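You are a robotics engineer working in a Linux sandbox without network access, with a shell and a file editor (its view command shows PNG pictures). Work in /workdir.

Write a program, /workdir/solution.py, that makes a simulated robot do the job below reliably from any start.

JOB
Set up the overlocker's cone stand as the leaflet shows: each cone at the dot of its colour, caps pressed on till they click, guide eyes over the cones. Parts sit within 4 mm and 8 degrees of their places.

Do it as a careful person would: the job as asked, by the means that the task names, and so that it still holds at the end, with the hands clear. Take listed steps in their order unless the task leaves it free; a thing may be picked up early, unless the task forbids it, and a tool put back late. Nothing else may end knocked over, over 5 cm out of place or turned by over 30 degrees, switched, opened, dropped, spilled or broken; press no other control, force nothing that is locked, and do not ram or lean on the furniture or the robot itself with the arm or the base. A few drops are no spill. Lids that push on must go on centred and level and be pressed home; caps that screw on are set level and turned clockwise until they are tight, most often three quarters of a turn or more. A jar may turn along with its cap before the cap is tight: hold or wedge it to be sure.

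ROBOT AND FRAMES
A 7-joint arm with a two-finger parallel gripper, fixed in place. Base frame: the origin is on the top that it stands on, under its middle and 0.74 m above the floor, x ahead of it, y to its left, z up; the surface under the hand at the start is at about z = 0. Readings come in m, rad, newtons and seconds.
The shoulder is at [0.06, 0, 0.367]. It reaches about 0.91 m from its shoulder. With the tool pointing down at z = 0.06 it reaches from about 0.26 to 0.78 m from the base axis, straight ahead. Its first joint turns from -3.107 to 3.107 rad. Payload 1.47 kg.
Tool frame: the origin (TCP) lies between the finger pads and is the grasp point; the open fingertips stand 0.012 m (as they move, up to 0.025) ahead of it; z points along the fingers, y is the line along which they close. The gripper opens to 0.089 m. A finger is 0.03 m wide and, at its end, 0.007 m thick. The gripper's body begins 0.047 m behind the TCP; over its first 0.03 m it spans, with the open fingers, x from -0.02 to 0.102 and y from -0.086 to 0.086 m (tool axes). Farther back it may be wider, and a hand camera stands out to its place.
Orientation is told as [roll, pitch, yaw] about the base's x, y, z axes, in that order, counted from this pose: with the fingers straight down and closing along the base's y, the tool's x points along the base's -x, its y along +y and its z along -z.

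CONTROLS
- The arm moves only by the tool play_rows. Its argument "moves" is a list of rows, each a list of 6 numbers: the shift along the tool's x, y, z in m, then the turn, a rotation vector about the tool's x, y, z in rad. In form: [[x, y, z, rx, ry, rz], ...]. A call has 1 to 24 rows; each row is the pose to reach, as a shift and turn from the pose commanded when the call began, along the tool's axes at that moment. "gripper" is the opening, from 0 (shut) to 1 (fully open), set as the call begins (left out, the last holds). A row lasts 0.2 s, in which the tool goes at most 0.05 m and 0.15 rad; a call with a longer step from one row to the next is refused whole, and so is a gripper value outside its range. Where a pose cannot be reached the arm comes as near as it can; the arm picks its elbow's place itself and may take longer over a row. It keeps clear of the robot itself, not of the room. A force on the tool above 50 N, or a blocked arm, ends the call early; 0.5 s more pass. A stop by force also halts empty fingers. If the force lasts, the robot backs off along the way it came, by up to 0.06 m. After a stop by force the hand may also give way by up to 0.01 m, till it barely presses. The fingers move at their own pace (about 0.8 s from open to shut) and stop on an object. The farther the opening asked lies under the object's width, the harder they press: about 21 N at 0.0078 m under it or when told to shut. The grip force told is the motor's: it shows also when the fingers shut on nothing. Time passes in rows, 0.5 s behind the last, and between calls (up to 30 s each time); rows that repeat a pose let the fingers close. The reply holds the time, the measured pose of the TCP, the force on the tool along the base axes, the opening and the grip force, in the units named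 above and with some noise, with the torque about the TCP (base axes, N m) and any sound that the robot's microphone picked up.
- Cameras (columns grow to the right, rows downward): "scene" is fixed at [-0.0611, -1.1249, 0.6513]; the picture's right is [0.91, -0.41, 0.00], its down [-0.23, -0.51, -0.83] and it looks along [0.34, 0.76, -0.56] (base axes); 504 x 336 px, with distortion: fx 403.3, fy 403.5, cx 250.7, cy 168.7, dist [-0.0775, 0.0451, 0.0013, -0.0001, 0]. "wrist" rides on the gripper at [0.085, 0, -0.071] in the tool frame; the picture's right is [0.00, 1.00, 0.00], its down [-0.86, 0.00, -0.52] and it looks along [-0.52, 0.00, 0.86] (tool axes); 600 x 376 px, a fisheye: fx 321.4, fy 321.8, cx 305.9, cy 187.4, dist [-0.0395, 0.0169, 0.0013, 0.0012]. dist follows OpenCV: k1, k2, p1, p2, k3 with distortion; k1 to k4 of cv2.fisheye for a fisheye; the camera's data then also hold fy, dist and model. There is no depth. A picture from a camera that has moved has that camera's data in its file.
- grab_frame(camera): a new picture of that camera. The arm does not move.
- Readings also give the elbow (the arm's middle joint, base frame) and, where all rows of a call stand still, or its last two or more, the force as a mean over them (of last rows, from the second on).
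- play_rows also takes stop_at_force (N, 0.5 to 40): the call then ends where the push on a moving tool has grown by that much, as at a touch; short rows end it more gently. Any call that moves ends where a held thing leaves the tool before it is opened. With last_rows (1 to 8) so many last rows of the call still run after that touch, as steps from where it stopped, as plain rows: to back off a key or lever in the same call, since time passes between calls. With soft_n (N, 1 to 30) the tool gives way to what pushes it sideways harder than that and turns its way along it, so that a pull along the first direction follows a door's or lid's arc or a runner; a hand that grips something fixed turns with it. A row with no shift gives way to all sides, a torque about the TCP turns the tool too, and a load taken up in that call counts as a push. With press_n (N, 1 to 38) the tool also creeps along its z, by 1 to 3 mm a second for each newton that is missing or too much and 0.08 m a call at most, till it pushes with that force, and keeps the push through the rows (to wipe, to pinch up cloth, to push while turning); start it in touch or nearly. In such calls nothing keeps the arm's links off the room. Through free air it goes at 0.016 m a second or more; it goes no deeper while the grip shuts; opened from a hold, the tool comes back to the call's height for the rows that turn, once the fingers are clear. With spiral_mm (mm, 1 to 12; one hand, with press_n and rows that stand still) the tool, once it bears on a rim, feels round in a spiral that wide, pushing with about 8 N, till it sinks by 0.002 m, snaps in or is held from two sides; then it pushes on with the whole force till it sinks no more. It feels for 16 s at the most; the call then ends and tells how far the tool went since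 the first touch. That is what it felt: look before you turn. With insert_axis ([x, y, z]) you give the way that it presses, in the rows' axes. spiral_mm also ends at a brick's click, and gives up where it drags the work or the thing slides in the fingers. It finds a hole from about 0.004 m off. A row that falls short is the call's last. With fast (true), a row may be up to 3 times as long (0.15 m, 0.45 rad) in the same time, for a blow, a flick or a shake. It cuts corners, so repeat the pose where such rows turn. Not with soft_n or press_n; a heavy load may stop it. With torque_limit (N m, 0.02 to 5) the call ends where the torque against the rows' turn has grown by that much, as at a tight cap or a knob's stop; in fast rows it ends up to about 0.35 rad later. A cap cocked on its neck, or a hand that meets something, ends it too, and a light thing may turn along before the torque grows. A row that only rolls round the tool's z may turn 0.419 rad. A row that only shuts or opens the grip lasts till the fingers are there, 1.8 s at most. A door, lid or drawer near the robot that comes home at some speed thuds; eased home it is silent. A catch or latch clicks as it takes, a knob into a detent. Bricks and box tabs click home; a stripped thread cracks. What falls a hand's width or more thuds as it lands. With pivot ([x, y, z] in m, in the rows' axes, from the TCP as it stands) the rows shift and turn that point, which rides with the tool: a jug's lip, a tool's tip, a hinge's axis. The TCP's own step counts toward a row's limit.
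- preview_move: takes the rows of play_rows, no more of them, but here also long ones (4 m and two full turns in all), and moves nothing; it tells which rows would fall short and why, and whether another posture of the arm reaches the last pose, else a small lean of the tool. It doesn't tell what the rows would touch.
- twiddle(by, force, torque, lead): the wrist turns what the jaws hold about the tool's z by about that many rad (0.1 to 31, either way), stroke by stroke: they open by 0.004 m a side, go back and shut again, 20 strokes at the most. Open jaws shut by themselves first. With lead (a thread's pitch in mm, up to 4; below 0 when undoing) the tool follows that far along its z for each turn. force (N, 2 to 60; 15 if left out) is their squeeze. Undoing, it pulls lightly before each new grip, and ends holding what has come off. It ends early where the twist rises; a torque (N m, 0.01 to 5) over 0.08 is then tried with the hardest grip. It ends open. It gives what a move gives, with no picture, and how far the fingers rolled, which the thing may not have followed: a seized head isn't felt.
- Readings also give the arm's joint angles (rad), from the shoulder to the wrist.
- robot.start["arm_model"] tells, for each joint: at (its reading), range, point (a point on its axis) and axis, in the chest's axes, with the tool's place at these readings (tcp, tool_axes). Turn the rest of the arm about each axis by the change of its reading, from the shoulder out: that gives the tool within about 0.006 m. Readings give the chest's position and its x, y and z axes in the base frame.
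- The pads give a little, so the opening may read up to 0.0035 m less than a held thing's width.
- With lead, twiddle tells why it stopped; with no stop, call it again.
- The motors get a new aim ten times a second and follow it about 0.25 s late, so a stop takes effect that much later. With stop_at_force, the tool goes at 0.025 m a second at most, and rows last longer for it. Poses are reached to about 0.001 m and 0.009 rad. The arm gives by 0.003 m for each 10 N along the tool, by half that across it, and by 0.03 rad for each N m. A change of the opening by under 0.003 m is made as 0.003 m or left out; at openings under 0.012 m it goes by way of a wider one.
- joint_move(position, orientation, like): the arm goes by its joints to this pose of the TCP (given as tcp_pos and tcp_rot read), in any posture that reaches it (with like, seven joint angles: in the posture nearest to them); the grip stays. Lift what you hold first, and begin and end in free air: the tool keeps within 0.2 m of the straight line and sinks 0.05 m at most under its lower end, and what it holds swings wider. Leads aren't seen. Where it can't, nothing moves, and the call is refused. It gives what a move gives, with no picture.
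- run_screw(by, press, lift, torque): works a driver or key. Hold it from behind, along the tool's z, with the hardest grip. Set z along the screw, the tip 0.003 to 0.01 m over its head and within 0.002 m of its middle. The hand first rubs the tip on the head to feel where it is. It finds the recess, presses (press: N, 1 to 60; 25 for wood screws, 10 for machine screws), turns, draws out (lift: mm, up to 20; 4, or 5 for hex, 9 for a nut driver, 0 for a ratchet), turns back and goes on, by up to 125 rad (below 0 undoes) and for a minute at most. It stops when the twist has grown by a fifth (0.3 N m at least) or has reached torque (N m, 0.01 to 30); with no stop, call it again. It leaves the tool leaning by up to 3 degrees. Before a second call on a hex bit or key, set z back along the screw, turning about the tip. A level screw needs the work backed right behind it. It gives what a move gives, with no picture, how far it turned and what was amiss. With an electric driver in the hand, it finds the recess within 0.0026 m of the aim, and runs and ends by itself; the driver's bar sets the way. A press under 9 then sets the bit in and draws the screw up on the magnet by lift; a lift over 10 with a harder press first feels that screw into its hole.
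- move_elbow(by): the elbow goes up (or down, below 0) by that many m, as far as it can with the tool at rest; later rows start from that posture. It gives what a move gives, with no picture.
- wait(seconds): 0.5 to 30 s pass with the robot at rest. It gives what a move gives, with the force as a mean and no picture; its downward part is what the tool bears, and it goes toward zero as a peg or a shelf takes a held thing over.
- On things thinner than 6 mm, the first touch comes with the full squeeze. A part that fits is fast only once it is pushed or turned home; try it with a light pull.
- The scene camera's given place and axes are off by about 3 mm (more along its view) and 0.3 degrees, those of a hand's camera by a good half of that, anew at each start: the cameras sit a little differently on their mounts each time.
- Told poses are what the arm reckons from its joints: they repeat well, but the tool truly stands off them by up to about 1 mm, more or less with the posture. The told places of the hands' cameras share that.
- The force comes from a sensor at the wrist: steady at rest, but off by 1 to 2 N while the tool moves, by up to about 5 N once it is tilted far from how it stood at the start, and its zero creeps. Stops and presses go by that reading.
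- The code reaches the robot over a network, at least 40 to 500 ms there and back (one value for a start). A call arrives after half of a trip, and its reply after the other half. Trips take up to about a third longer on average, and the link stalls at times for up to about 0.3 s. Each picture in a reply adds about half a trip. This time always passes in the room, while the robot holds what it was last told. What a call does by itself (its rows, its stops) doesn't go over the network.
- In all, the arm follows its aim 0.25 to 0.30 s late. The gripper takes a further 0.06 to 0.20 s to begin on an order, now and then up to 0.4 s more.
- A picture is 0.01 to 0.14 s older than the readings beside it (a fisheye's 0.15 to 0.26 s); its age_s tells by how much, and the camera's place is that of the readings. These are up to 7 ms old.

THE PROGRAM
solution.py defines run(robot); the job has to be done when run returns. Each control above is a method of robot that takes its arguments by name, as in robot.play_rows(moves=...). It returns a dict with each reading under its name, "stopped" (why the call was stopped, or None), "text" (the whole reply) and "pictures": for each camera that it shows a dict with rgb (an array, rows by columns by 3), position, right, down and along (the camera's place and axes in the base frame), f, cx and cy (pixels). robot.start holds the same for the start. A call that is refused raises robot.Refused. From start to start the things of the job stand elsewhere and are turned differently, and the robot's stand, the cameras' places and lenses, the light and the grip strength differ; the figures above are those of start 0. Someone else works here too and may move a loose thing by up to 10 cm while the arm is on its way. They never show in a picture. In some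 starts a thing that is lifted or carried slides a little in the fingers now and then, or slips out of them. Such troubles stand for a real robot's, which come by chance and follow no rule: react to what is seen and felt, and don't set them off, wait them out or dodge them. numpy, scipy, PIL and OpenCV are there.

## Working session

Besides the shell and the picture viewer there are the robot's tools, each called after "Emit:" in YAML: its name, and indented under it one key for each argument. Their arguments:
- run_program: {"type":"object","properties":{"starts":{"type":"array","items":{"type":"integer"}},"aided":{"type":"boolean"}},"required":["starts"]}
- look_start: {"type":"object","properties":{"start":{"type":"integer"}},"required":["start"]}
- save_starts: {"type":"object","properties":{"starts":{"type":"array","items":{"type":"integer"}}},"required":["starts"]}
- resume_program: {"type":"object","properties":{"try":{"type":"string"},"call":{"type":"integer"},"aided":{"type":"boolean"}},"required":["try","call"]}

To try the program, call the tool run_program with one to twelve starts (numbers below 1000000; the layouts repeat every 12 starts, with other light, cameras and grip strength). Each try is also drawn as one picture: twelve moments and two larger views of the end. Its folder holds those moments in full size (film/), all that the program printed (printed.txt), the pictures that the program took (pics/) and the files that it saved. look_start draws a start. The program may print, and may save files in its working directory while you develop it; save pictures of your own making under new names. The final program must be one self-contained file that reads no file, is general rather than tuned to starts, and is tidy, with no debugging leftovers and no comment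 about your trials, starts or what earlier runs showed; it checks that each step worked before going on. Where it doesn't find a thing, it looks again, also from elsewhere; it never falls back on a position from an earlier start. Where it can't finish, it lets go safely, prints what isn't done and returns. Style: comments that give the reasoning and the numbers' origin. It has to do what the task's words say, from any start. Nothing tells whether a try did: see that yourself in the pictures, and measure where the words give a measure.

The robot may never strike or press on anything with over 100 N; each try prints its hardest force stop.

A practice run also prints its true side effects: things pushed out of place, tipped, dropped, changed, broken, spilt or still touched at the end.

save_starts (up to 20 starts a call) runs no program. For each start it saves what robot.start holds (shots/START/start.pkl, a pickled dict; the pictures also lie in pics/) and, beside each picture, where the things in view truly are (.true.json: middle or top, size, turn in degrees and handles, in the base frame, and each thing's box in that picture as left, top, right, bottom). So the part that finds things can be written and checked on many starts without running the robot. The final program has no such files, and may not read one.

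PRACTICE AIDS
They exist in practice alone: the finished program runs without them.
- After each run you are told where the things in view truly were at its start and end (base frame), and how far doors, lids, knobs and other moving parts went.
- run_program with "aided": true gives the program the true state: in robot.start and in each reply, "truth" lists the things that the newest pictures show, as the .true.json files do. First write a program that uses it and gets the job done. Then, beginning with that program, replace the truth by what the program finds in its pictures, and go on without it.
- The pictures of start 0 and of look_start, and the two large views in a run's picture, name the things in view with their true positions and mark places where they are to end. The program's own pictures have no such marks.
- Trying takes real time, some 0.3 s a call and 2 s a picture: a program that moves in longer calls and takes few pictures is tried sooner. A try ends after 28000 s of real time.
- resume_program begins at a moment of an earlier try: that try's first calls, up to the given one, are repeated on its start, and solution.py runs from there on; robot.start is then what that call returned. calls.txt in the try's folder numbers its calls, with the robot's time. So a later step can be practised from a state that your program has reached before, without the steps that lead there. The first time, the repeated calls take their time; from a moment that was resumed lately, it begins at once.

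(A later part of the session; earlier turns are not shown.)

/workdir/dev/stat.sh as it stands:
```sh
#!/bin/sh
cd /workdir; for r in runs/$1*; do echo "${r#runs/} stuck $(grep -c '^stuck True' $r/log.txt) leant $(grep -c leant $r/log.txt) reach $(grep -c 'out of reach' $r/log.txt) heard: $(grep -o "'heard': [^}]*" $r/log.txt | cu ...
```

Emit:
run_program:
  starts: [24,70,71,72,73,74,75,76,77,78,79,80]
  aided: true

```text
start 24: the program ran to its end; ended at 1109 s after 694 calls; force stops 0; side effects: none; picture: runs/027_start24/film.png
truly, at the start (base frame, m): felt pad middle [0.31, -0.124, 0.004], turned -84.0 degrees; cone holder middle [0.196, -0.13, 0.019], turned -74.0 degrees; thread cone middle [0.434, -0.571, 0.038], turned -67.0 degrees; felt pad middle [0.256, -0.56, 0.004], turned -80.0 degrees; cone holder middle [0.189, -0.51, 0.019], turned -78.0 degrees; thread cone middle [0.423, -0.684, 0.038], turned -102.0 degrees; felt pad middle [0.253, -0.017, 0.004], turned -67.0 degrees; cone holder middle [0.121, -0.15, 0.019], turned -77.0 degrees; thread cone middle [0.444, -0.154, 0.038], turned -120.0 degrees; felt pad middle [0.296, -0.681, 0.004], turned -91.0 degrees; cone holder middle [0.12, -0.607, 0.019], turned -57.0 degrees; thread cone middle [0.457, -0.027, 0.038], turned -72.0 degrees; mast middle [0.172, -0.709, 0.106], turned -91.0 degrees; thread guide bar middle [0.126, -0.343, 0.009], turned -113.0 degrees; cone cap middle [0.177, -0.034, 0.01], turned -94.0 degrees; cone cap middle [0.17, 0.045, 0.01], turned -64.0 degrees
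truly, at the end (base frame, m): felt pad middle [0.299, -0.242, 0.018], turned -111.0 degrees; thread cone middle [0.298, -0.242, 0.06], turned -52.0 degrees; felt pad middle [0.299, -0.314, 0.018], turned -82.0 degrees; thread cone middle [0.298, -0.315, 0.06], turned 88.0 degrees; felt pad middle [0.299, -0.458, 0.018], turned -121.0 degrees; thread cone middle [0.299, -0.386, 0.06], turned -164.0 degrees; felt pad middle [0.299, -0.386, 0.018], turned -65.0 degrees; thread cone middle [0.299, -0.459, 0.06], turned -132.0 degrees; mast middle [0.34, -0.35, 0.114], turned -90.0 degrees; thread guide bar middle [0.32, -0.35, 0.209], turned -90.0 degrees; cone cap middle [0.298, -0.314, 0.109], turned -139.0 degrees; cone cap middle [0.299, -0.458, 0.109], turned -163.0 degrees; cone cap middle [0.299, -0.386, 0.109], turned -136.0 degrees; cone cap middle [0.298, -0.242, 0.109], turned -108.0 degrees; stand base middle [0.304, -0.35, 0.058], turned -90.0 degrees; leaflet middle [0.609, -0.418, 0.133], turned -88.0 degrees
cone on pin 2: the part did not come up with the hand
cap on pin 4: the part slipped out
bar: the hand did not get down to the part
The cone stand is set up.

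start 70: the program ran to its end; ended at 1411 s after 671 calls; force stops 0; side effects: none; picture: runs/027_start70/film.png
truly, at the start (base frame, m): felt pad middle [0.554, 0.369, 0.004], turned -136.0 degrees; cone holder middle [0.489, 0.44, 0.019], turned -161.0 degrees; thread cone middle [0.384, -0.039, 0.038], turned -114.0 degrees; felt pad middle [0.297, 0.051, 0.004], turned -133.0 degrees; cone holder middle [0.247, 0.118, 0.019], turned -112.0 degrees; thread cone middle [0.311, -0.093, 0.038], turned -159.0 degrees; felt pad middle [0.648, 0.382, 0.004], turned -118.0 degrees; cone holder middle [0.606, 0.436, 0.019], turned -163.0 degrees; thread cone middle [0.672, 0.27, 0.038], turned -123.0 degrees; felt pad middle [0.243, -0.046, 0.004], turned -140.0 degrees; cone holder middle [0.16, -0.001, 0.019], turned -137.0 degrees; thread cone middle [0.73, 0.335, 0.038], turned -139.0 degrees; mast middle [0.232, -0.145, 0.106], turned -132.0 degrees; thread guide bar middle [0.347, 0.259, 0.009], turned -117.0 degrees; cone cap middle [0.51, 0.547, 0.01], turned -107.0 degrees; cone cap middle [0.619, 0.567, 0.01], turned -114.0 degrees
truly, at the end (base frame, m): felt pad middle [0.535, 0.254, 0.018], turned -118.0 degrees; cone holder middle [0.489, 0.44, 0.019], turned -161.0 degrees; thread cone middle [0.384, -0.039, 0.038], turned -114.0 degrees; felt pad middle [0.447, 0.216, 0.018], turned 111.0 degrees; cone holder middle [0.247, 0.118, 0.019], turned -112.0 degrees; thread cone middle [0.311, -0.093, 0.038], turned -159.0 degrees; felt pad middle [0.484, 0.203, 0.023], turned 174.0 degrees; cone holder middle [0.606, 0.436, 0.019], turned -163.0 degrees; thread cone middle [0.672, 0.27, 0.038], turned -123.0 degrees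; felt pad middle [0.433, 0.153, 0.018], turned -157.0 degrees; cone holder middle [0.16, -0.001, 0.019], turned -137.0 degrees; thread cone middle [0.73, 0.335, 0.038], turned -139.0 degrees; mast middle [0.232, -0.145, 0.106], turned -132.0 degrees; thread guide bar middle [0.347, 0.259, 0.009], turned -117.0 degrees; cone cap middle [0.51, 0.547, 0.01], turned -107.0 degrees; cone cap middle [0.619, 0.567, 0.01], turned -114.0 degrees
pad on pin 2: the part slipped out
pad on pin 4: no pad is to be seen where the hand can take it
pad on pin 4: no pad is to be seen where the hand can take it
pad on pin 4: no pad is to be seen where the hand can take it
pad on pin 4: no pad is to be seen where the hand can take it
pad on pin 4: no pad is to be seen where the hand can take it
pad on pin 4: no pad is to be seen where the hand can take it
pad on pin 4: no pad is to be seen where the hand can take it
Giving up: pad on pin 4 failed 7 times
Not done: pad on pin 4, holder on pin 1, holder on pin 2, holder on pin 3, holder on pin 4, cone on pin 1, cone on pin 2, cone on pin 3, cone on pin 4, cap on pin 1, cap on pin 2, cap on pin 3, cap on pin 4, mast, bar

start 71: the program ran to its end; ended at 726 s after 453 calls; force stops 0; side effects: none; picture: runs/027_start71/film.png
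truly, at the start (base frame, m): felt pad middle [0.355, -0.129, 0.004], turned -63.0 degrees; cone holder middle [0.21, -0.123, 0.019], turned -80.0 degrees; thread cone middle [0.439, -0.451, 0.038], turned -57.0 degrees; felt pad middle [0.194, -0.553, 0.004], turned -104.0 degrees; cone holder middle [0.121, -0.57, 0.019], turned -118.0 degrees; thread cone middle [0.426, -0.583, 0.038], turned -95.0 degrees; felt pad middle [0.353, -0.011, 0.004], turned -99.0 degrees; cone holder middle [0.134, -0.169, 0.019], turned -83.0 degrees; thread cone middle [0.474, -0.131, 0.038], turned -56.0 degrees; felt pad middle [0.284, -0.619, 0.004], turned -59.0 degrees; cone holder middle [0.161, -0.64, 0.019], turned -87.0 degrees; thread cone middle [0.477, -0.041, 0.038], turned -112.0 degrees; mast middle [0.215, -0.736, 0.106], turned -88.0 degrees; thread guide bar middle [0.151, -0.344, 0.009], turned -64.0 degrees; cone cap middle [0.217, -0.032, 0.01], turned -125.0 degrees; cone cap middle [0.16, 0.001, 0.01], turned -114.0 degrees
truly, at the end (base frame, m): felt pad middle [0.299, -0.242, 0.018], turned -65.0 degrees; thread cone middle [0.299, -0.241, 0.06], turned -57.0 degrees; thread cone middle [0.3, -0.314, 0.06], turned -95.0 degrees; thread cone middle [0.3, -0.386, 0.06], turned -101.0 degrees; thread cone middle [0.3, -0.459, 0.06], turned -168.0 degrees; mast middle [0.341, -0.35, 0.114], turned -90.0 degrees; thread guide bar middle [0.321, -0.35, 0.209], turned -90.0 degrees; cone cap middle [0.299, -0.242, 0.109], turned -154.0 degrees; cone cap middle [0.299, -0.386, 0.109], turned -174.0 degrees; cone cap middle [0.299, -0.458, 0.109], turned 160.0 degrees; cone cap middle [0.299, -0.314, 0.109], turned -120.0 degrees; stand base middle [0.304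, -0.35, 0.058], turned -90.0 degrees; leaflet middle [0.602, -0.427, 0.133], turned -94.0 degrees; mast rest middle [0.214, -0.736, 0.015], turned -87.0 degrees
holder on pin 3: the fingers did not shut on the part
The cone stand is set up.

start 72: the program ran to its end; ended at 770 s after 447 calls; force stops 0; side effects: none; picture: runs/027_start72/film.png
truly, at the start (base frame, m): felt pad middle [0.31, -0.124, 0.004], turned -84.0 degrees; cone holder middle [0.196, -0.13, 0.019], turned -74.0 degrees; thread cone middle [0.434, -0.571, 0.038], turned -67.0 degrees; felt pad middle [0.256, -0.56, 0.004], turned -80.0 degrees; cone holder middle [0.189, -0.51, 0.019], turned -78.0 degrees; thread cone middle [0.423, -0.684, 0.038], turned -102.0 degrees; felt pad middle [0.253, -0.017, 0.004], turned -67.0 degrees; cone holder middle [0.121, -0.15, 0.019], turned -77.0 degrees; thread cone middle [0.444, -0.154, 0.038], turned -120.0 degrees; felt pad middle [0.296, -0.681, 0.004], turned -91.0 degrees; cone holder middle [0.12, -0.607, 0.019], turned -57.0 degrees; thread cone middle [0.457, -0.027, 0.038], turned -72.0 degrees; mast middle [0.172, -0.709, 0.106], turned -91.0 degrees; thread guide bar middle [0.126, -0.343, 0.009], turned -113.0 degrees; cone cap middle [0.177, -0.034, 0.01], turned -94.0 degrees; cone cap middle [0.251, 0.059, 0.01], turned -61.0 degrees
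truly, at the end (base frame, m): felt pad middle [0.299, -0.242, 0.018], turned -112.0 degrees; thread cone middle [0.3, -0.242, 0.06], turned -53.0 degrees; thread cone middle [0.3, -0.314, 0.06], turned -116.0 degrees; thread cone middle [0.3, -0.386, 0.06], turned -164.0 degrees; thread cone middle [0.3, -0.458, 0.06], turned -133.0 degrees; mast middle [0.341, -0.35, 0.114], turned -90.0 degrees; thread guide bar middle [0.321, -0.35, 0.209], turned -90.0 degrees; cone cap middle [0.299, -0.314, 0.109], turned -138.0 degrees; cone cap middle [0.299, -0.458, 0.109], turned -154.0 degrees; cone cap middle [0.299, -0.386, 0.109], turned -136.0 degrees; cone cap middle [0.299, -0.242, 0.109], turned -109.0 degrees; stand base middle [0.304, -0.35, 0.058], turned -90.0 degrees; leaflet middle [0.609, -0.418, 0.133], turned -88.0 degrees; mast rest middle [0.172, -0.708, 0.015], turned -91.0 degrees
The cone stand is set up.

start 73: the program ran to its end; ended at 752 s after 469 calls; force stops 0; side effects: none; picture: runs/027_start73/film.png
truly, at the start (base frame, m): felt pad middle [0.545, 0.243, 0.004], turned -151.0 degrees; cone holder middle [0.517, 0.313, 0.019], turned -115.0 degrees; thread cone middle [0.398, -0.208, 0.038], turned -151.0 degrees; felt pad middle [0.31, -0.089, 0.004], turned -133.0 degrees; cone holder middle [0.255, -0.038, 0.019], turned -168.0 degrees; thread cone middle [0.303, -0.255, 0.038], turned -145.0 degrees; felt pad middle [0.681, 0.27, 0.004], turned -160.0 degrees; cone holder middle [0.631, 0.326, 0.019], turned -164.0 degrees; thread cone middle [0.667, 0.146, 0.038], turned -120.0 degrees; felt pad middle [0.341, -0.162, 0.004], turned -134.0 degrees; cone holder middle [0.206, -0.105, 0.019],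 turned -166.0 degrees; thread cone middle [0.736, 0.194, 0.038], turned -150.0 degrees; mast middle [0.181, -0.222, 0.106], turned -140.0 degrees; thread guide bar middle [0.337, 0.133, 0.009], turned -143.0 degrees; cone cap middle [0.603, 0.451, 0.01], turned -136.0 degrees; cone cap middle [0.676, 0.381, 0.01], turned -126.0 degrees
truly, at the end (base frame, m): felt pad middle [0.535, 0.113, 0.018], turned -173.0 degrees; thread cone middle [0.536, 0.113, 0.06], turned -108.0 degrees; felt pad middle [0.485, 0.061, 0.018], turned -128.0 degrees; thread cone middle [0.485, 0.062, 0.06], turned -87.0 degrees; thread cone middle [0.434, 0.011, 0.06], turned -135.0 degrees; thread cone middle [0.383, -0.039, 0.06], turned -166.0 degrees; mast middle [0.489, 0.006, 0.114], turned -45.0 degrees; thread guide bar middle [0.474, 0.021, 0.209], turned -135.0 degrees; cone cap middle [0.383, -0.04, 0.109], turned -91.0 degrees; cone cap middle [0.434, 0.011, 0.109], turned -126.0 degrees; cone cap middle [0.535, 0.112, 0.109], turned -178.0 degrees; cone cap middle [0.484, 0.062, 0.109], turned -121.0 degrees; leaflet middle [0.693, -0.118, 0.133], turned -141.0 degrees; stand base middle [0.463, 0.033, 0.058], turned -135.0 degrees
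cone on pin 2: the part did not come up with the hand
The cone stand is set up.

start 74: the program ran to its end; ended at 843 s after 493 calls; force stops 0; side effects: none; picture: runs/027_start74/film.png
truly, at the start (base frame, m): felt pad middle [0.385, 0.02, 0.004], turned -45.0 degrees; cone holder middle [0.284, -0.051, 0.019], turned -25.0 degrees; thread cone middle [0.749, -0.214, 0.038], turned -37.0 degrees; felt pad middle [0.542, -0.269, 0.004], turned -82.0 degrees; cone holder middle [0.651, -0.323, 0.019], turned -51.0 degrees; thread cone middle [0.807, -0.293, 0.038], turned -22.0 degrees; felt pad middle [0.327, 0.117, 0.004], turned -70.0 degrees; cone holder middle [0.215, -0.027, 0.019], turned -63.0 degrees; thread cone middle [0.441, 0.082, 0.038], turned -51.0 degrees; felt pad middle [0.704, -0.286, 0.004], turned -57.0 degrees; cone holder middle [0.629, -0.391, 0.019], turned -80.0 degrees; thread cone middle [0.417, 0.213, 0.038], turned -57.0 degrees; mast middle [0.692, -0.502, 0.106], turned -55.0 degrees; thread guide bar middle [0.381, -0.181, 0.009], turned -19.0 degrees; cone cap middle [0.188, 0.079, 0.01], turned -37.0 degrees; cone cap middle [0.21, 0.2, 0.01], turned -34.0 degrees
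truly, at the end (base frame, m): thread cone middle [0.454, -0.03, 0.06], turned -22.0 degrees; thread cone middle [0.505, -0.082, 0.06], turned 38.0 degrees; felt pad middle [0.606, -0.183, 0.018], turned -95.0 degrees; thread cone middle [0.556, -0.133, 0.06], turned -81.0 degrees; thread cone middle [0.607, -0.184, 0.06], turned -117.0 degrees; mast middle [0.559, -0.077, 0.114], turned -45.0 degrees; thread guide bar middle [0.545, -0.092, 0.209], turned -45.0 degrees; cone cap middle [0.504, -0.081, 0.109], turned -81.0 degrees; cone cap middle [0.606, -0.183, 0.109], turned -122.0 degrees; cone cap middle [0.453, -0.03, 0.109], turned -53.0 degrees; cone cap middle [0.555, -0.132, 0.109], turned -91.0 degrees; stand base middle [0.533, -0.103, 0.058], turned -45.0 degrees; leaflet middle [0.683, 0.102, 0.133], turned -43.0 degrees
pad on pin 4: the part slipped out
holder on pin 3: a part is not where it was
The cone stand is set up.

start 75: the program ran to its end; ended at 984 s after 570 calls; force stops 0; side effects: none; picture: runs/027_start75/film.png
truly, at the start (base frame, m): felt pad middle [0.314, -0.14, 0.004], turned -93.0 degrees; cone holder middle [0.071, -0.204, 0.019], turned -127.0 degrees; thread cone middle [0.364, -0.569, 0.038], turned -118.0 degrees; felt pad middle [0.268, -0.579, 0.004], turned -84.0 degrees; cone holder middle [0.142, -0.591, 0.019], turned -112.0 degrees; thread cone middle [0.431, -0.673, 0.038], turned -89.0 degrees; felt pad middle [0.266, -0.034, 0.004], turned -107.0 degrees; cone holder middle [0.159, -0.057, 0.019], turned -79.0 degrees; thread cone middle [0.418, -0.237, 0.038], turned -80.0 degrees; felt pad middle [0.343, -0.648, 0.004], turned -90.0 degrees; cone holder middle [0.067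, -0.519, 0.019], turned -57.0 degrees; thread cone middle [0.42, -0.143, 0.038], turned -94.0 degrees; mast middle [0.288, -0.757, 0.106], turned -84.0 degrees; thread guide bar middle [0.201, -0.409, 0.009], turned -89.0 degrees; cone cap middle [0.179, 0.082, 0.01], turned -76.0 degrees; cone cap middle [0.151, 0.0, 0.01], turned -105.0 degrees
truly, at the end (base frame, m): felt pad middle [0.299, -0.242, 0.018], turned -118.0 degrees; thread cone middle [0.299, -0.242, 0.06], turned -103.0 degrees; felt pad middle [0.299, -0.314, 0.018], turned -85.0 degrees; thread cone middle [0.299, -0.314, 0.06], turned -105.0 degrees; felt pad middle [0.298, -0.458, 0.018], turned -154.0 degrees; thread cone middle [0.298, -0.386, 0.06], turned -111.0 degrees; felt pad middle [0.298, -0.386, 0.018], turned -90.0 degrees; thread cone middle [0.298, -0.458, 0.06], turned -139.0 degrees; mast middle [0.34, -0.35, 0.114], turned -90.0 degrees; thread guide bar middle [0.32, -0.35, 0.209], turned -90.0 degrees; cone cap middle [0.297, -0.458, 0.109], turned -166.0 degrees; cone cap middle [0.299, -0.242, 0.109], turned -150.0 degrees; cone cap middle [0.298, -0.386, 0.109], turned 156.0 degrees; cone cap middle [0.298, -0.314, 0.109], turned -163.0 degrees; stand base middle [0.303, -0.35, 0.058], turned -90.0 degrees; leaflet middle [0.578, -0.388, 0.133], turned -93.0 degrees
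cap on pin 1: the part slipped out
cap on pin 1: the part slipped out
The cone stand is set up.

start 76: the program ran to its end; ended at 686 s after 425 calls; force stops 0; side effects: none; picture: runs/027_start76/film.png
truly, at the start (base frame, m): felt pad middle [0.282, -0.131, 0.004], turned -91.0 degrees; cone holder middle [0.182, -0.158, 0.019], turned -54.0 degrees; thread cone middle [0.412, -0.531, 0.038], turned -93.0 degrees; felt pad middle [0.323, -0.554, 0.004], turned -102.0 degrees; cone holder middle [0.157, -0.525, 0.019], turned -72.0 degrees; thread cone middle [0.494, -0.628, 0.038], turned -80.0 degrees; felt pad middle [0.274, -0.039, 0.004], turned -119.0 degrees; cone holder middle [0.163, -0.035, 0.019], turned -98.0 degrees; thread cone middle [0.398, -0.153, 0.038], turned -87.0 degrees; felt pad middle [0.275, -0.692, 0.004], turned -68.0 degrees; cone holder middle [0.162, -0.59, 0.019], turned -73.0 degrees; thread cone middle [0.43, -0.05, 0.038], turned -68.0 degrees; mast middle [0.112, -0.742, 0.106], turned -94.0 degrees; thread guide bar middle [0.184, -0.356, 0.009], turned -95.0 degrees; cone cap middle [0.183, 0.077, 0.01], turned -81.0 degrees; cone cap middle [0.362, -0.07, 0.01], turned -106.0 degrees
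truly, at the end (base frame, m): thread cone middle [0.3, -0.243, 0.06], turned -78.0 degrees; thread cone middle [0.3, -0.315, 0.06], turned -94.0 degrees; felt pad middle [0.299, -0.458, 0.018], turned -172.0 degrees; thread cone middle [0.3, -0.386, 0.06], turned -117.0 degrees; felt pad middle [0.299, -0.386, 0.018], turned -68.0 degrees; thread cone middle [0.299, -0.458, 0.06], turned -114.0 degrees; mast middle [0.341, -0.35, 0.114], turned -90.0 degrees; thread guide bar middle [0.321, -0.35, 0.209], turned -90.0 degrees; cone cap middle [0.299, -0.458, 0.109], turned -170.0 degrees; cone cap middle [0.299, -0.242, 0.109], turned -136.0 degrees; cone cap middle [0.299, -0.386, 0.109], turned -155.0 degrees; cone cap middle [0.299, -0.314, 0.109], turned -172.0 degrees; stand base middle [0.304, -0.35, 0.058], turned -90.0 degrees; leaflet middle [0.576, -0.331, 0.133], turned -85.0 degrees
The cone stand is set up.

start 77: the program ran to its end; ended at 1511 s after 784 calls; force stops 0; side effects: none; picture: runs/027_start77/film.png
truly, at the start (base frame, m): felt pad middle [0.59, 0.292, 0.004], turned -145.0 degrees; cone holder middle [0.515, 0.345, 0.019], turned -121.0 degrees; thread cone middle [0.341, -0.093, 0.038], turned -136.0 degrees; felt pad middle [0.25, 0.035, 0.004], turned -142.0 degrees; cone holder middle [0.224, 0.166, 0.019], turned -123.0 degrees; thread cone middle [0.295, -0.158, 0.038], turned -165.0 degrees; felt pad middle [0.638, 0.391, 0.004], turned -134.0 degrees; cone holder middle [0.492, 0.46, 0.019], turned -159.0 degrees; thread cone middle [0.695, 0.17, 0.038], turned -106.0 degrees; felt pad middle [0.232, -0.048, 0.004], turned -130.0 degrees; cone holder middle [0.157, -0.064, 0.019], turned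 -126.0 degrees; thread cone middle [0.749, 0.257, 0.038], turned -118.0 degrees; mast middle [0.224, -0.211, 0.106], turned -149.0 degrees; thread guide bar middle [0.374, 0.258, 0.009], turned -132.0 degrees; cone cap middle [0.583, 0.467, 0.01], turned -153.0 degrees; cone cap middle [0.74, 0.464, 0.01], turned -122.0 degrees
truly, at the end (base frame, m): felt pad middle [0.535, 0.183, 0.018], turned -177.0 degrees; thread cone middle [0.536, 0.182, 0.06], turned -108.0 degrees; thread cone middle [0.485, 0.131, 0.06], turned -120.0 degrees; felt pad middle [0.383, 0.03, 0.018], turned -160.0 degrees; thread cone middle [0.434, 0.08, 0.06], turned -109.0 degrees; felt pad middle [0.433, 0.082, 0.018], turned -133.0 degrees; thread cone middle [0.383, 0.029, 0.06], turned -44.0 degrees; mast middle [0.489, 0.077, 0.114], turned -45.0 degrees; thread guide bar middle [0.474, 0.091, 0.209], turned -135.0 degrees; cone cap middle [0.434, 0.081, 0.109], turned 178.0 degrees; cone cap middle [0.383, 0.03, 0.109], turned -77.0 degrees; cone cap middle [0.484, 0.132, 0.109], turned -115.0 degrees; cone cap middle [0.535, 0.183, 0.109], turned -133.0 degrees; stand base middle [0.463, 0.103, 0.058], turned -135.0 degrees; leaflet middle [0.617, -0.133, 0.133], turned -142.0 degrees
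mast: the part does not go into its place
The cone stand is set up.

start 78: the program ran to its end; ended at 811 s after 425 calls; force stops 0; side effects: none; picture: runs/027_start78/film.png
truly, at the start (base frame, m): felt pad middle [0.364, -0.073, 0.004], turned -37.0 degrees; cone holder middle [0.253, -0.066, 0.019], turned -16.0 degrees; thread cone middle [0.734, -0.203, 0.038], turned -64.0 degrees; felt pad middle [0.647, -0.287, 0.004], turned -72.0 degrees; cone holder middle [0.565, -0.387, 0.019], turned -48.0 degrees; thread cone middle [0.824, -0.29, 0.038], turned -78.0 degrees; felt pad middle [0.386, 0.079, 0.004], turned -34.0 degrees; cone holder middle [0.28, 0.016, 0.019], turned -45.0 degrees; thread cone middle [0.486, 0.104, 0.038], turned -45.0 degrees; felt pad middle [0.734, -0.313, 0.004], turned -46.0 degrees; cone holder middle [0.679, -0.356, 0.019], turned -26.0 degrees; thread cone middle [0.435, 0.227, 0.038], turned -10.0 degrees; mast middle [0.716, -0.493, 0.106], turned -80.0 degrees; thread guide bar middle [0.462, -0.253, 0.009], turned -37.0 degrees; cone cap middle [0.16, -0.08, 0.01], turned -54.0 degrees; cone cap middle [0.205, 0.118, 0.01], turned -67.0 degrees
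truly, at the end (base frame, m): thread cone middle [0.454, -0.031, 0.06], turned -49.0 degrees; felt pad middle [0.554, -0.134, 0.018], turned -62.0 degrees; thread cone middle [0.504, -0.082, 0.06], turned -19.0 degrees; felt pad middle [0.504, -0.083, 0.018], turned -66.0 degrees; thread cone middle [0.554, -0.134, 0.06], turned -75.0 degrees; felt pad middle [0.604, -0.186, 0.018], turned -50.0 degrees; thread cone middle [0.605, -0.186, 0.06], turned -56.0 degrees; mast middle [0.559, -0.079, 0.114], turned 44.0 degrees; thread guide bar middle [0.544, -0.093, 0.209], turned -45.0 degrees; cone cap middle [0.504, -0.082, 0.109], turned -40.0 degrees; cone cap middle [0.554, -0.134, 0.109], turned -127.0 degrees; cone cap middle [0.604, -0.185, 0.109], turned -75.0 degrees; cone cap middle [0.453, -0.031, 0.109], turned -83.0 degrees; stand base middle [0.532, -0.105, 0.058], turned -46.0 degrees; leaflet middle [0.785, 0.03, 0.133], turned -54.0 degrees
The cone stand is set up.

start 79: the program ran to its end; ended at 903 s after 460 calls; force stops 0; side effects: none; picture: runs/027_start79/film.png
truly, at the start (base frame, m): felt pad middle [0.321, -0.033, 0.004], turned -26.0 degrees; cone holder middle [0.249, -0.064, 0.019], turned -75.0 degrees; thread cone middle [0.73, -0.192, 0.038], turned -63.0 degrees; felt pad middle [0.656, -0.26, 0.004], turned -50.0 degrees; cone holder middle [0.544, -0.331, 0.019], turned -16.0 degrees; thread cone middle [0.819, -0.287, 0.038], turned -68.0 degrees; felt pad middle [0.328, 0.082, 0.004], turned -25.0 degrees; cone holder middle [0.25, 0.047, 0.019], turned -66.0 degrees; thread cone middle [0.423, 0.11, 0.038], turned -51.0 degrees; felt pad middle [0.767, -0.362, 0.004], turned -18.0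 degrees; cone holder middle [0.628, -0.349, 0.019], turned -73.0 degrees; thread cone middle [0.408, 0.202, 0.038], turned -45.0 degrees; mast middle [0.728, -0.454, 0.106], turned -81.0 degrees; thread guide bar middle [0.442, -0.192, 0.009], turned -50.0 degrees; cone cap middle [0.208, -0.008, 0.01], turned -47.0 degrees; cone cap middle [0.356, 0.162, 0.01], turned -55.0 degrees
truly, at the end (base frame, m): felt pad middle [0.454, -0.03, 0.018], turned -43.0 degrees; thread cone middle [0.454, -0.03, 0.06], turned -48.0 degrees; felt pad middle [0.504, -0.081, 0.018], turned -53.0 degrees; thread cone middle [0.504, -0.082, 0.06], turned -9.0 degrees; felt pad middle [0.555, -0.132, 0.018], turned -92.0 degrees; thread cone middle [0.555, -0.133, 0.06], turned -81.0 degrees; felt pad middle [0.606, -0.183, 0.018], turned -25.0 degrees; thread cone middle [0.607, -0.184, 0.06], turned -91.0 degrees; mast middle [0.56, -0.077, 0.114], turned -45.0 degrees; thread guide bar middle [0.545, -0.091, 0.209], turned -45.0 degrees; cone cap middle [0.504, -0.081, 0.109], turned -62.0 degrees; cone cap middle [0.453, -0.03, 0.109], turned -84.0 degrees; cone cap middle [0.606, -0.183, 0.109], turned -120.0 degrees; cone cap middle [0.555, -0.132, 0.109], turned -106.0 degrees; stand base middle [0.533, -0.103, 0.058], turned -45.0 degrees; leaflet middle [0.748, 0.03, 0.133], turned -50.0 degrees
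holder on pin 2: the fingers did not shut on the part
The cone stand is set up.

start 80: the program ran to its end; ended at 673 s after 427 calls; force stops 0; side effects: none; picture: runs/027_start80/film.png
truly, at the start (base frame, m): felt pad middle [0.323, 0.004, 0.004], turned -66.0 degrees; cone holder middle [0.344, -0.079, 0.019], turned -19.0 degrees; thread cone middle [0.737, -0.191, 0.038], turned -33.0 degrees; felt pad middle [0.689, -0.271, 0.004], turned -57.0 degrees; cone holder middle [0.627, -0.353, 0.019], turned -49.0 degrees; thread cone middle [0.784, -0.261, 0.038], turned -39.0 degrees; felt pad middle [0.338, 0.129, 0.004], turned -62.0 degrees; cone holder middle [0.229, 0.021, 0.019], turned -11.0 degrees; thread cone middle [0.426, 0.089, 0.038], turned -36.0 degrees; felt pad middle [0.707, -0.373, 0.004], turned -40.0 degrees; cone holder middle [0.552, -0.42, 0.019], turned -41.0 degrees; thread cone middle [0.457, 0.184, 0.038], turned -26.0 degrees; mast middle [0.765, -0.464, 0.106], turned -34.0 degrees; thread guide bar middle [0.46, -0.252, 0.009], turned -69.0 degrees; cone cap middle [0.206, -0.065, 0.01], turned -35.0 degrees; cone cap middle [0.207, 0.098, 0.01], turned -28.0 degrees
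truly, at the end (base frame, m): felt pad middle [0.453, -0.031, 0.018], turned -72.0 degrees; thread cone middle [0.453, -0.031, 0.06], turned -13.0 degrees; felt pad middle [0.504, -0.081, 0.018], turned -61.0 degrees; thread cone middle [0.505, -0.081, 0.06], turned -39.0 degrees; felt pad middle [0.607, -0.183, 0.018], turned -100.0 degrees; thread cone middle [0.556, -0.132, 0.06], turned -67.0 degrees; felt pad middle [0.555, -0.132, 0.018], turned -18.0 degrees; thread cone middle [0.607, -0.183, 0.06], turned -71.0 degrees; mast middle [0.559, -0.077, 0.114], turned -45.0 degrees; thread guide bar middle [0.545, -0.091, 0.209], turned -45.0 degrees; cone cap middle [0.453, -0.03, 0.109], turned -5.0 degrees; cone cap middle [0.555, -0.132, 0.109], turned -73.0 degrees; cone cap middle [0.504, -0.081, 0.109], turned -72.0 degrees; cone cap middle [0.606, -0.183, 0.109], turned -94.0 degrees; stand base middle [0.533, -0.103, 0.058], turned -45.0 degrees; leaflet middle [0.733, 0.072, 0.133], turned -55.0 degrees
The cone stand is set up.
```

```bash
cd /workdir && dev/stat.sh 027; grep -vE '^\s+[0-9]+ (grab|preview|play|joint)|elbow room|^swing' runs/027_start70/log.txt | awk '/setback/{f++} f>=1&&f<2{print}' | cut -c1-170 | head -90
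```

```text
027_start24 stuck 0 leant 0 reach 5 heard:  4 'snap'  1 'thud', 'stopped in row 9': 'the held thing left the tool; the commanded pose is now th noroute 13 spirals 4 pecks 2 drags 0
027_start70 stuck 0 leant 0 reach 0 heard:  noroute 31 spirals 1 pecks 0 drags 1
027_start71 stuck 0 leant 0 reach 0 heard:  4 'snap'  noroute 0 spirals 3 pecks 0 drags 0
027_start72 stuck 0 leant 0 reach 0 heard:  4 'snap'  1 'thud'  noroute 0 spirals 4 pecks 1 drags 0
027_start73 stuck 0 leant 0 reach 0 heard:  4 'snap'  noroute 3 spirals 4 pecks 0 drags 0
027_start74 stuck 0 leant 0 reach 0 heard:  4 'snap'  1 'thud', 'stopped in row 6': 'the held thing left the tool; the commanded pose is now th noroute 0 spirals 6 pecks 0 drags 0
027_start75 stuck 0 leant 0 reach 0 heard:  4 'snap'  1 'thud', 'stopped in row 6': 'the held thing left the tool; the commanded pose is now th noroute 0 spirals 5 pecks 0 drags 0
027_start76 stuck 0 leant 0 reach 0 heard:  4 'snap'  noroute 0 spirals 3 pecks 0 drags 0
027_start77 stuck 0 leant 0 reach 0 heard:  4 'snap'  noroute 3 spirals 10 pecks 141 drags 0
027_start78 stuck 0 leant 0 reach 3 heard:  4 'snap'  1 'thud'  noroute 0 spirals 4 pecks 0 drags 0
027_start79 stuck 0 leant 0 reach 2 heard:  4 'snap'  noroute 0 spirals 4 pecks 2 drags 0
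027_start80 stuck 0 leant 0 reach 1 heard:  4 'snap'  noroute 0 spirals 3 pecks 3 drags 0
!! setback pad on pin 2 the part slipped out
sight stand support 0.87 seen 0.99 [ 0.3232 -0.1106  0.1396 -1.99   -2.3188  0.6473]
sight stand support 0.85 seen 0.99 [ 0.1047  0.4574  0.3408 -3.2771  1.8422  0.3963]
seated ('pad', 1) support 0.16 seen 0.83 [ 0.0848 -0.7414  0.1061] 0.0001944569420875423
   confirm cone [0.6712 0.2708] moved 0.6 2 support 0.97 like 0.83
   confirm cone [0.7296 0.3354] moved 0.6 2 support 0.96 like 0.83
   confirm cone [ 0.3107 -0.0933] moved 0.7 2 support 0.91 like 0.98
   confirm bar [0.3643 0.25  ] moved 0.3 2 support 0.90 like 0.69
   hole -0.043336153
   confirm pad [ 0.242 -0.047] moved 1.6 2 support 0.95 like 0.67
   confirm pad [0.6481 0.383 ] moved 0.7 2 support 0.94 like 0.86
   confirm holder [0.4882 0.4403] moved 0.7 1 support 0.79 like 0.77
   confirm holder [0.2461 0.1178] moved 0.8 2 support 0.84 like 0.84
   confirm holder [0.6051 0.437 ] moved 0.8 1 support 0.84 like 0.86
   confirm holder [ 0.1588 -0.0018] moved 0.9 2 support 0.68 like 0.44
   confirm cap [0.7425 0.4648] moved 0.7 2 support 0.94 like 0.65
   confirm cap [0.5093 0.5473] moved 0.5 1 support 0.97 like 0.34
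missing {'pad': 1}
   confirm cone [0.6714 0.2706] moved 0.2 2 support 0.96 like 0.86
   confirm cone [0.7297 0.3355] moved 0.2 2 support 0.97 like 0.94
   confirm bar [0.3642 0.2499] moved 0.2 2 support 0.95 like 0.74
   hole -0.047869444
   confirm pad [0.6481 0.3827] moved 0.2 2 support 0.86 like 0.87
   confirm holder [0.4882 0.4405] moved 0.3 2 support 0.84 like 0.63
   confirm holder [0.6053 0.4369] moved 0.2 2 support 0.79 like 0.85
   confirm cap [0.7426 0.4651] moved 0.4 2 support 0.97 like 0.61
   confirm cap [0.509  0.5477] moved 0.5 2 support 0.95 like 0.36
   confirm cap [0.7915 0.3613] moved 0.8 2 support 0.89 like 0.48
   confirm cap [0.6181 0.5679] moved 1.2 1 support 0.97 like 0.37
   astray pad [0.4537 0.1857] [0.4556 0.1865 0.0178] lean 0 2 merit 0.87 
missing {}
== fetch pad [ 0.6481  0.3827 -0.    ] [ 0.577   0.7016  0.0245 -0.577   0.     -0.    ] 
   confirm pad [0.6479 0.382 ] moved 0.8 1 support 0.79 like 0.76
   confirm cone [0.6709 0.2693] moved 1.4 1 support 0.89 like 1.00
== place pad [0.4838 0.203  0.0142] [ 0.4467  0.4701  0.125   0.0771 -0.002   0.    ] foot 0.09909999999999991
sight stand support 0.92 seen 0.52 [ 0.1835 -0.4004  0.2224  1.4405 -1.375  -0.3978]
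pin off [ 0.0997 -0.4444  0.1889]
foot [ 0.6052 -0.127   0.599 ]
stuck False
sight stand support 0.92 seen 0.81 [-0.0092 -0.1557  0.1344  0.7767  0.015  -0.9922]
seated ('pad', 1) support 0.59 seen 0.83 [0.8975 0.0651 2.9364] 0.007821242349408083
== fetch pad [ 0.242 -0.047 -0.   ] [-0.233   0.188   0.0289  1.542   0.65   -0.    ] 
   confirm pad [ 0.2416 -0.049 ] moved 2.0 1 support 0.86 like 0.14
   confirm cone [ 0.3885 -0.0459] moved 8.5 1 support 0.62 like 0.67
   confirm cone [ 0.3108 -0.0948] moved 1.5 1 support 0.85 like 0.73
   confirm holder [ 0.1583 -0.003 ] moved 1.3 1 support 0.85 like 0.31
== place pad [0.4329 0.152  0.0142] [ 0.3889  0.407   0.1288  0.1294  0.647  -0.007 ] foot 0.09909999999999991
sight stand support 0.99 seen 0.39 [-0.4392 -0.4102  0.8649 -0.0894 -0.1788 -1.8021]
pin off [-0.5278 -0.3622  0.6708]
foot [ 0.4515 -0.6522 14.1953]
spiral [-2.2899 -1.4888 -1.3434]
stuck False
sight stand support 0.95 seen 0.35 [-0.7684 -0.6281  0.0524 -1.1603  1.8543 -0.5217]
seated ('pad', 2) support 0.76 seen 0.18 [-1.1699  0.7715  0.9309] 0.0021524813730826988
== drag pad [0.4556 0.1865 0.0178] [ 0.4508  0.4343  0.048  -0.9744 -0.65    0.    ] [-0.0129  0.0483  0.    ]
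   recheck astray 0.8705882352941177 0.68 0.8511904761904762 [-0.3353 -0.7898 -0.0003] 0.00023374277507509492
missing {'pad': 1}
   confirm cone [0.6717 0.2708] moved 1.8 2 support 0.94 like 0.86
   confirm cone [0.7299 0.3356] moved 0.2 2 support 0.92 like 0.96
   confirm bar [0.3643 0.2501] moved 0.2 2 support 0.87 like 0.74
   hole -0.016644001
   confirm holder [0.4881 0.4408] moved 0.2 2 support 0.82 like 0.69
   confirm holder [0.2458 0.1177] moved 0.3 2 support 0.83 like 0.82
   confirm holder [0.6055 0.4371] moved 0.3 2 support 0.80 like 0.90
   confirm cap [0.7422 0.4643] moved 0.9 1 support 0.95 like 0.52
   confirm cap [0.5093 0.5473] moved 0.4 1 support 0.94 like 0.30
   confirm cap [0.618  0.5673] moved 0.6 1 support 0.94 like 0.37
   confirm pad [0.4467 0.2137] moved 8.8 1 support 1.00 like 0.00
   astray pad [0.4433 0.2218] [0.4471 0.216  0.0178] lean 0 2 merit 0.53 
missing {'pad': 1}
   confirm block [ 0.2318 -0.1457] moved 0.9 1 support 0.98 like 0.61
   confirm cone [0.6712 0.2708] moved 0.5 2 support 0.96 like 0.86
   confirm cone [0.7295 0.3357] moved 0.4 2 support 0.95 like 0.92
   confirm cone [ 0.3837 -0.0395] moved 8.0 1 support 0.93 like 0.86
   confirm cone [ 0.3105 -0.0932] moved 1.6 1 support 0.90 like 0.92
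   confirm bar [0.364  0.2501] moved 0.3 2 support 0.95 like 0.67
   hole -0.020075798
   confirm holder [0.488  0.4406] moved 0.2 2 support 0.87 like 0.86
   confirm holder [0.246 0.118] moved 0.4 2 support 0.88 like 0.84
   confirm holder [0.6051 0.4371] moved 0.4 2 support 0.82 like 0.84
   confirm holder [ 0.1586 -0.0017] moved 1.3 1 support 0.80 like 0.41
   confirm cap [0.742 0.465] moved 0.7 1 support 0.97 like 0.66
   confirm cap [0.5089 0.5472] moved 0.4 1 support 0.93 like 0.48
   confirm cap [0.7911 0.3613] moved 0.4 1 support 0.97 like 0.46
   confirm cap [0.6177 0.5676] moved 0.5 1 support 0.95 like 0.55
   confirm pad [0.4467 0.2137] moved 8.2 2 support 0.68 like 0.00
   astray pad [0.4403 0.2188] [0.4469 0.2161 0.0178] lean 0 4 merit 0.58 
missing {'pad': 1}
no route True [-0.9665  0.2945  0.3406 -0.626  -0.1041  0.    ]
no route True [-1.0229  0.2834  0.343  -0.3195 -0.0731 -0.    ]
```

```bash
cd /workdir && grep -A12 '^== drag' runs/027_start70/log.txt | cut -c1-250 | grep -v grab | head -9; echo; grep -vE '^\s+[0-9]+ (grab|preview|play|joint)|elbow room|^swing|confirm' runs/027_start77/log.txt | awk '/== fetch mast/{f++} f>=1{print}' | awk '/^peck/{n++; if(n>2 && n%13) next} {print}' | cut -c1-170 | head -80
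```

```text
== drag pad [0.4556 0.1865 0.0178] [ 0.4508  0.4343  0.048  -0.9744 -0.65    0.    ] [-0.0129  0.0483  0.    ]
   recheck astray 0.8705882352941177 0.68 0.8511904761904762 [-0.3353 -0.7898 -0.0003] 0.00023374277507509492
  130 play_rows 18 {'stop_at_force': 3.0} 318.0 [0.4262, 0.2039, 0.0861] [-0.005, 0.649, 2.614] F [1.0, -1.4, 0.8] w 0.0 14.8 q [ 0.63  0.38  0.07  2.44 -1.48  0.63  2.59]  
  131 play_rows 16 {'stop_at_force': 3.0} 322.3 [0.4503, 0.1901, 0.05] [-0.003, 0.649, 2.614] F [0.8, -1.6, 1.5] w 0.0 15.0 q [ 0.63  0.52 -0.01  2.35 -1.62  0.58  2.68] stopped in row 16: the force on the tool changed by as much as was asked; the co
  132 play_rows 1  323.4 [0.4502, 0.1902, 0.0496] [-0.005, 0.649, 2.614] F [0.8, -2.0, 3.1] w 0.0 14.7 q [ 0.63  0.52 -0.01  2.35 -1.62  0.58  2.69]  
  133 play_rows 13 {'stop_at_force': 15} 326.9 [0.4363, 0.239, 0.048] [-0.003, 0.649, 2.616] F [1.0, -1.7, 0.7] w 0.0 15.3 q [ 0.69  0.55  0.06  2.29 -1.48  0.65  2.64]  
  134 play_rows 5  328.9 [0.4049, 0.2566, 0.1] [-0.005, 0.649, 2.614] F [1.4, -1.8, 0.3] w 0.0 15.4 q [ 0.72  0.37  0.14  2.38 -1.3   0.71  2.52]  
missing {'pad': 1}
  135 preview_move  {'every row is in reach': ''}

== fetch mast [ 0.2236 -0.2124  0.0067] [-0.9155  0.2701  0.194  -0.1132  0.1995  0.0003] 
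   mast 0.95 [ 0.5966 -1.0008  0.0246]
== place mast [0.4887 0.0759 0.0142] [0.1787 0.4377 0.202  0.6041 0.2015 0.003 ] foot 0.014200095544284974
sight stand support 0.96 seen 0.26 [-0.3592 -0.9985  0.5121 -0.8447  0.5615 -3.9065]
pin off [-0.4337 -0.9549  0.5308]
foot [-0.0904 -0.9457 32.2307]
peck [-0.0904 -0.9457  0.    ] 0.0
peck [ 0.1096 -0.6457  0.    ] 0.20000000000000573
peck [ 0.6918 -0.6989  0.    ] 0.0
peck [ 0.0918 -1.3989  0.    ] -0.09999999999998899
peck [-1.5082  1.9011  0.    ] -0.2999999999999947
== place mast [0.4886 0.0757 0.0142] [0.1783 0.4375 0.202  0.6032 0.2015 0.003 ] foot 0.014200095544284946
sight stand support 0.92 seen 0.26 [-0.232  -0.6589  0.3983 -1.1523  2.8472 -1.3235]
pin off [-0.1404 -0.5874  0.5108]
foot [-0.4649  0.5902 31.9347]
peck [ 1.0823 -0.0732  0.    ] 0.0
peck [-1.0977 -1.3426  0.    ] 0.0
peck [0.2023 2.1574 0.    ] -0.2999999999999947
== place mast [0.4886 0.0756 0.0142] [0.178  0.4375 0.202  0.6028 0.2015 0.003 ] foot 0.014200095544284946
sight stand support 0.92 seen 0.26 [-0.1643 -0.6055  0.4895 -3.1963  0.8899 -0.7858]
pin off [-0.1573 -0.5171  0.4739]
foot [-0.3365  0.3331 31.6378]
peck [-0.4365 -0.0669  0.    ] 0.20000000000000573
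peck [-0.8365  1.4331  0.    ] -0.20000000000000573
peck [-1.352  -0.2832  0.    ] -0.09999999999998899
!! setback mast the part does not go into its place
== place mast [ 0.2242 -0.2134  0.0067] [-0.9163  0.2705  0.1945 -0.1203  0.194   0.004 ] foot 0.006713449946838729
foot [ 0.415  -1.546  -0.9031]
sight stand support 0.97 seen 0.45 [ 1.0884 -0.8876 -0.2709 -6.9661 -4.4338  0.68  ]
sight stand support 0.98 seen 0.46 [-0.5956 -0.2692  0.0887 -8.8797  1.4399  0.961 ]
   hole -0.020802021
missing {'mast': 1}
   hole -0.030341387
   mast in block 0.8821428571428571 0.8641975308641975 [ 0.2221 -0.211   0.006 ] [-0.0007  0.0004]
missing {}
== fetch mast [ 0.2221 -0.211   0.006 ] [-0.921   0.2677  0.1934 -0.1351  0.1981  0.0063] 
   mast 0.96 [ 0.8685 -0.9911  0.1324]
== place mast [0.4887 0.0751 0.0142] [0.1761 0.4369 0.2016 0.6103 0.2005 0.0018] foot 0.014200095544284974
sight stand support 0.93 seen 0.26 [-0.1901  0.1873  1.0373 -2.4231  0.1078 -1.2588]
pin off [-0.3031  0.1999  0.7436]
foot [-0.9603 -0.5396 32.1665]
peck [-1.0953  1.6255  0.    ] -0.20000000000000573
foot [ 2.0137  1.7727 -0.351 ]
sight stand support 0.92 seen 0.26 [-0.1866 -0.1014  0.6007 -0.0066 -0.138  -2.3917]
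seated ('mast', None) support 0.94 seen 0.83 [0.4284 0.1769 0.6955] 0.00698343168027249
== fetch bar [0.3875 0.242  0.    ] [ 0.6364  0.4072  0.028   0.1996  0.     -0.    ] 
   hole -0.04915428
== place bar [0.4893 0.0752 0.2002] [ 0.1735  0.4358  0.2282  0.6128 -0.002  -0.002 ] foot 0.20020009553039902
sight stand support 1.00 seen 0.13 [  0.4851  -0.3222   2.1604 -24.8348 -26.6502  -1.1253]
pin off [-0.0389 -0.0132  0.2176]
foot [-0.4071  0.5167  0.0005]
sight stand support 1.00 seen 0.13 [ -0.0145   0.0961   1.2426 -22.9588 -18.8149  -0.1951]
seated ('bar', None) support 0.94 seen 0.59 [0.2204 0.4026 1.1023] 0.011641047136008546
sight stand support 1.00 seen 0.23 [  1.0137  -0.7189   0.0556 -15.4173  -7.8087   3.6879]
sight stand support 1.00 seen 0.25 [ -0.5348   0.1727  -0.1968 -12.8157   1.4048   3.451 ]
seated ('cap', 0) support 0.95 seen 1.00 [-0.3555  0.4413 -0.7919] 0.002838116650304532
seated ('cap', 1) support 0.95 seen 0.65 [ 0.5056 -0.1693  2.6301] 0.0081735985366934
seated ('cap', 2) support 0.84 seen 1.00 [ 0.3771 -0.2215 -0.5424] 0.005615973805588493
seated ('cap', 3) support 0.95 seen 1.00 [0.1931 0.109  0.2998] 0.005410569374941037
seated ('bar', None) support 0.82 seen 0.97 [-0.4909  0.1271  0.3363] 0.007165425985333286
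```

```bash
cd /workdir && for r in 019 020 024 026; do dev/stat.sh $r | awk '{printf "%s:%s ", $1, $(NF-2)}'; done; echo; for r in runs/02[467]*; do awk '/== place mast/{m=1} /== fetch bar/{m=0} m&&/^foot/{l=$0} END{print l}' $r/log.txt; done | tr -d 'fot[]' | awk '{printf "(%.1f %.1f) ", $1,$2}'; echo; sed -n 60,195p src/30_camera.py
```

```text
019_start14:0 019_start15:0 019_start17:0 019_start21:2 020_start24:0 020_start25:0 020_start28:0 020_start30:0 020_start31:0 020_start32:0 020_start34:0 020_start35:9 024_start30:16 024_start37:0 024_start38:1 024_start39:3 024_start40:0 024_start41:0 024_start43:0 024_start44:0 024_start45:0 024_start46:0 024_start47:8 024_start48:0 026_start45:10 026_start53:0 026_start54:0 026_start62:0 
(-0.4 -0.2) (-0.2 0.8) (0.6 0.6) (0.4 -0.9) (0.6 -0.6) (-1.5 -0.0) (-0.2 0.1) (-0.1 0.0) (0.0 0.0) (1.4 0.0) (-0.6 -0.4) (0.5 -0.4) (1.1 -0.5) (-0.7 0.4) (0.4 -1.0) (1.0 -0.5) (-0.1 -0.3) (0.0 0.0) (0.4 -0.5) (0.1 1.2) (-0.0 0.1) (-0.3 1.5) (-0.6 0.5) (0.0 0.3) (2.0 1.8) (0.9 -0.1) (0.8 1.4) (0.1 -0.5) 
    def on_level(self, pixels, z):
        """Where the pixels' rays meet the level plane at height z."""
        rays = self.rays(pixels)
        return self.eye + rays * ((z - self.eye[2]) / np.minimum(rays[..., 2], -1e-3))[..., None]

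    def within(self, pixels, border=4):
        return np.all((pixels > border) & (pixels < self.size - 1 - border), -1)

    def colours(self, pixels, image=None):
        pixels = np.asarray(pixels, np.float32)
        flat = pixels.reshape(-1, pixels.shape[-2], 2)
        out = cv2.remap(self.smooth if image is None else image, flat, None, cv2.INTER_LINEAR,
                        borderMode=cv2.BORDER_REPLICATE)
        return out.reshape(*pixels.shape[:-1], -1)

    def tone(self, points):
        return self.colours(self.project(points), self.tones)

    def shows(self, points, blockers=(), grow=0.001):
        """Which points lie in the picture with nothing known in front of them."""
        shown = self.within(self.project(points))
        # The camera sits up to 2.5 mm off its told place on the hand, so the fingers get that margin.
        shown[shown] = ~(hidden(points[shown], self.eye, self.hand, 0.0025)
                         | hidden(points[shown], self.eye, blockers, grow))
        return shown


# ---------------------------------------------------------------- fitting a shape to the edges in pictures

class Outline:
    """The visible edge points of a shape at a pose in one view, with their normals in the picture."""

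    def __init__(self, view, shape, where, blockers):
        self.pixel = np.linalg.norm(apply(where, shape.centre) - view.eye) / view.focal[0]
        points, tangents = shape.edges(apply(inverse(where), view.eye), 3 * self.pixel)
        self.all = len(points)
        shown = view.shows(apply(where, points), blockers)
        self.view, self.local = view, points[shown]
        self.points = apply(where, self.local)
        self.pixels = view.project(self.points)
        self.along = unit(view.project(self.points + 1e-4 * tangents[shown] @ where[:3, :3].T) - self.pixels)
        self.normals = self.along[:, ::-1] * [1, -1]

    def contrast(self, offsets):
        """Colour change per pixel across each edge point, at these offsets along its normal."""
        at = self.pixels[:, None] + offsets[:, None] * self.normals[:, None]
        step, side = 0.6 * self.normals[:, None], self.along[:, None]
        change = sum(self.view.colours(at + step + k * side) - self.view.colours(at - step + k * side)
                     for k in (-1, 0, 1))
        return np.sqrt((change ** 2).mean(-1)) / 3.6

    def trust(self, contrast):
        """0 for what grain or soft shading gives, near 1 for a plain edge."""
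        floor = 1.0 + 0.6 * self.view.grain
        return np.clip((contrast - floor) / (contrast + 2 * floor), 0, 1)

    def nearest_edges(self, reach):
        """For each point the offset to the likeliest edge within reach, and the trust in it."""
        offsets = np.arange(-reach - 0.5, reach + 0.51, 0.5)
        contrast = self.contrast(offsets)
        before, here, after = contrast[:, :-2], contrast[:, 1:-1], contrast[:, 2:]
        merit = self.trust(here) * ((here >= before) & (here > after)) * np.exp(-(offsets[1:-1] / reach) ** 2)
        rows, best = np.arange(len(merit)), merit.argmax(1)
        before, here, after = before[rows, best], here[rows, best], after[rows, best]
        fine = np.clip(0.5 * (before - after) / np.minimum(before - 2 * here + after, -1e-6), -0.5, 0.5)
        return offsets[best + 1] + 0.5 * fine, self.trust(here) * (merit[rows, best] > 0)

    def best_shift(self, moves):
        """Of these small shifts of the whole shape, the one that lays most of the outline on edges."""
        pixels = self.view.project(self.points + moves[:, None])
        step = 0.8 * self.normals
        change = self.view.colours(pixels + step) - self.view.colours(pixels - step)
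        return self.trust(np.sqrt((change ** 2).mean(-1)) / 1.6).sum(1)


class Fit:
    """A fitted pose. `support` is the share of the visible outline that lies on edges, `seen` the share of
    the outline that is visible, `spread` the covariance of shift and turn (base axes)."""

    def __init__(self, where, support=0.0, seen=0.0, spread=np.eye(6)):
        self.pose, self.support, self.seen, self.spread = where, support, seen, spread


def search(views, shape, guess, blockers, moves):
    """The guess, shifted by the one of `moves` that suits the pictures best."""
    outlines = [Outline(view, shape, guess, blockers) for view in views]
    score = sum(outline.best_shift(moves) for outline in outlines if len(outline.points))
    return shifted(guess, moves[np.argmax(score)]) if np.ndim(score) else guess


def grid(reach, step, a=(1, 0, 0), b=(0, 1, 0)):
    ticks = np.arange(-round(reach / step), round(reach / step) + 1) * step
    return np.array([i * np.asarray(a, float) + j * np.asarray(b, float) for i in ticks for j in ticks])


def fit(views, shape, guess, doubt, blockers=(), reaches=(4, 3, 2, 2, 1.5), axes=np.eye(3), pivot=(0, 0, 0)):
    """Gauss-Newton fit of the pose to the edges. `doubt` holds the standard deviations of the guess, as the
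    shift of the shape's point `pivot` and the turn, both along `axes`; a tiny one locks that freedom."""
    frame = np.kron(np.eye(2), axes)
    frame[3:, :3] = np.cross(np.eye(3), guess[:3, :3] @ pivot) @ axes
    stiffness = frame @ np.diag(np.asarray(doubt, float) ** -2) @ frame.T
    where, result = guess, Fit(guess)
    for reach in reaches:
        slopes, misses, trusts, plays, total = [], [], [], [], 0
        for view in views:
            outline = Outline(view, shape, where, blockers)
            total += outline.all
            if len(outline.points) < 4:
                continue
            # Close up, the shapes' own error of 0.6 mm is more than a pixel.
            play = max(1.0, 0.0006 / outline.pixel)
            miss, trust = outline.nearest_edges(np.round(2 * reach * play) / 2)
            by_shift = np.stack([((view.project(outline.points + 1e-5 * axis) - outline.pixels)
                                  * outline.normals).sum(1) / 1e-5 for axis in np.eye(3)], 1)
            slopes.append(np.c_[by_shift, np.cross(outline.points - where[:3, 3], by_shift)])
            misses.append(miss)
            trusts.append(trust)
            plays.append(np.full(len(miss), play))
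        if not slopes:
            return Fit(where)
        play, trust = np.concatenate(plays), np.concatenate(trusts)
        slope, miss = np.vstack(slopes) / play[:, None], np.concatenate(misses) / play
        off = np.r_[where[:3, 3] - guess[:3, 3], rotvec(where[:3, :3] @ guess[:3, :3].T)]
        step = np.zeros(6)
        for _ in range(5):
            # Edges are found to 0.25 px, but neighbours err alike: all points together count as 40 at most.
            weight = trust / (1 + ((miss - slope @ step) / (0.3 * reach)) ** 2) ** 2
            weight *= min(1, 40 / (weight.sum() + 1e-9)) / 0.25 ** 2
            normal = slope.T @ (slope * weight[:, None]) + stiffness
            step = np.linalg.solve(normal, slope.T @ (weight * miss) - stiffness @ off)
        where = pose(where[:3, 3] + step[:3], turn(*step[3:]) @ where[:3, :3])
        support = np.mean((trust > 0.1) & (np.abs(miss - slope @ step) < 1.0))
        result = Fit(where, support, len(miss) / total, np.linalg.inv(normal))
    return result
```

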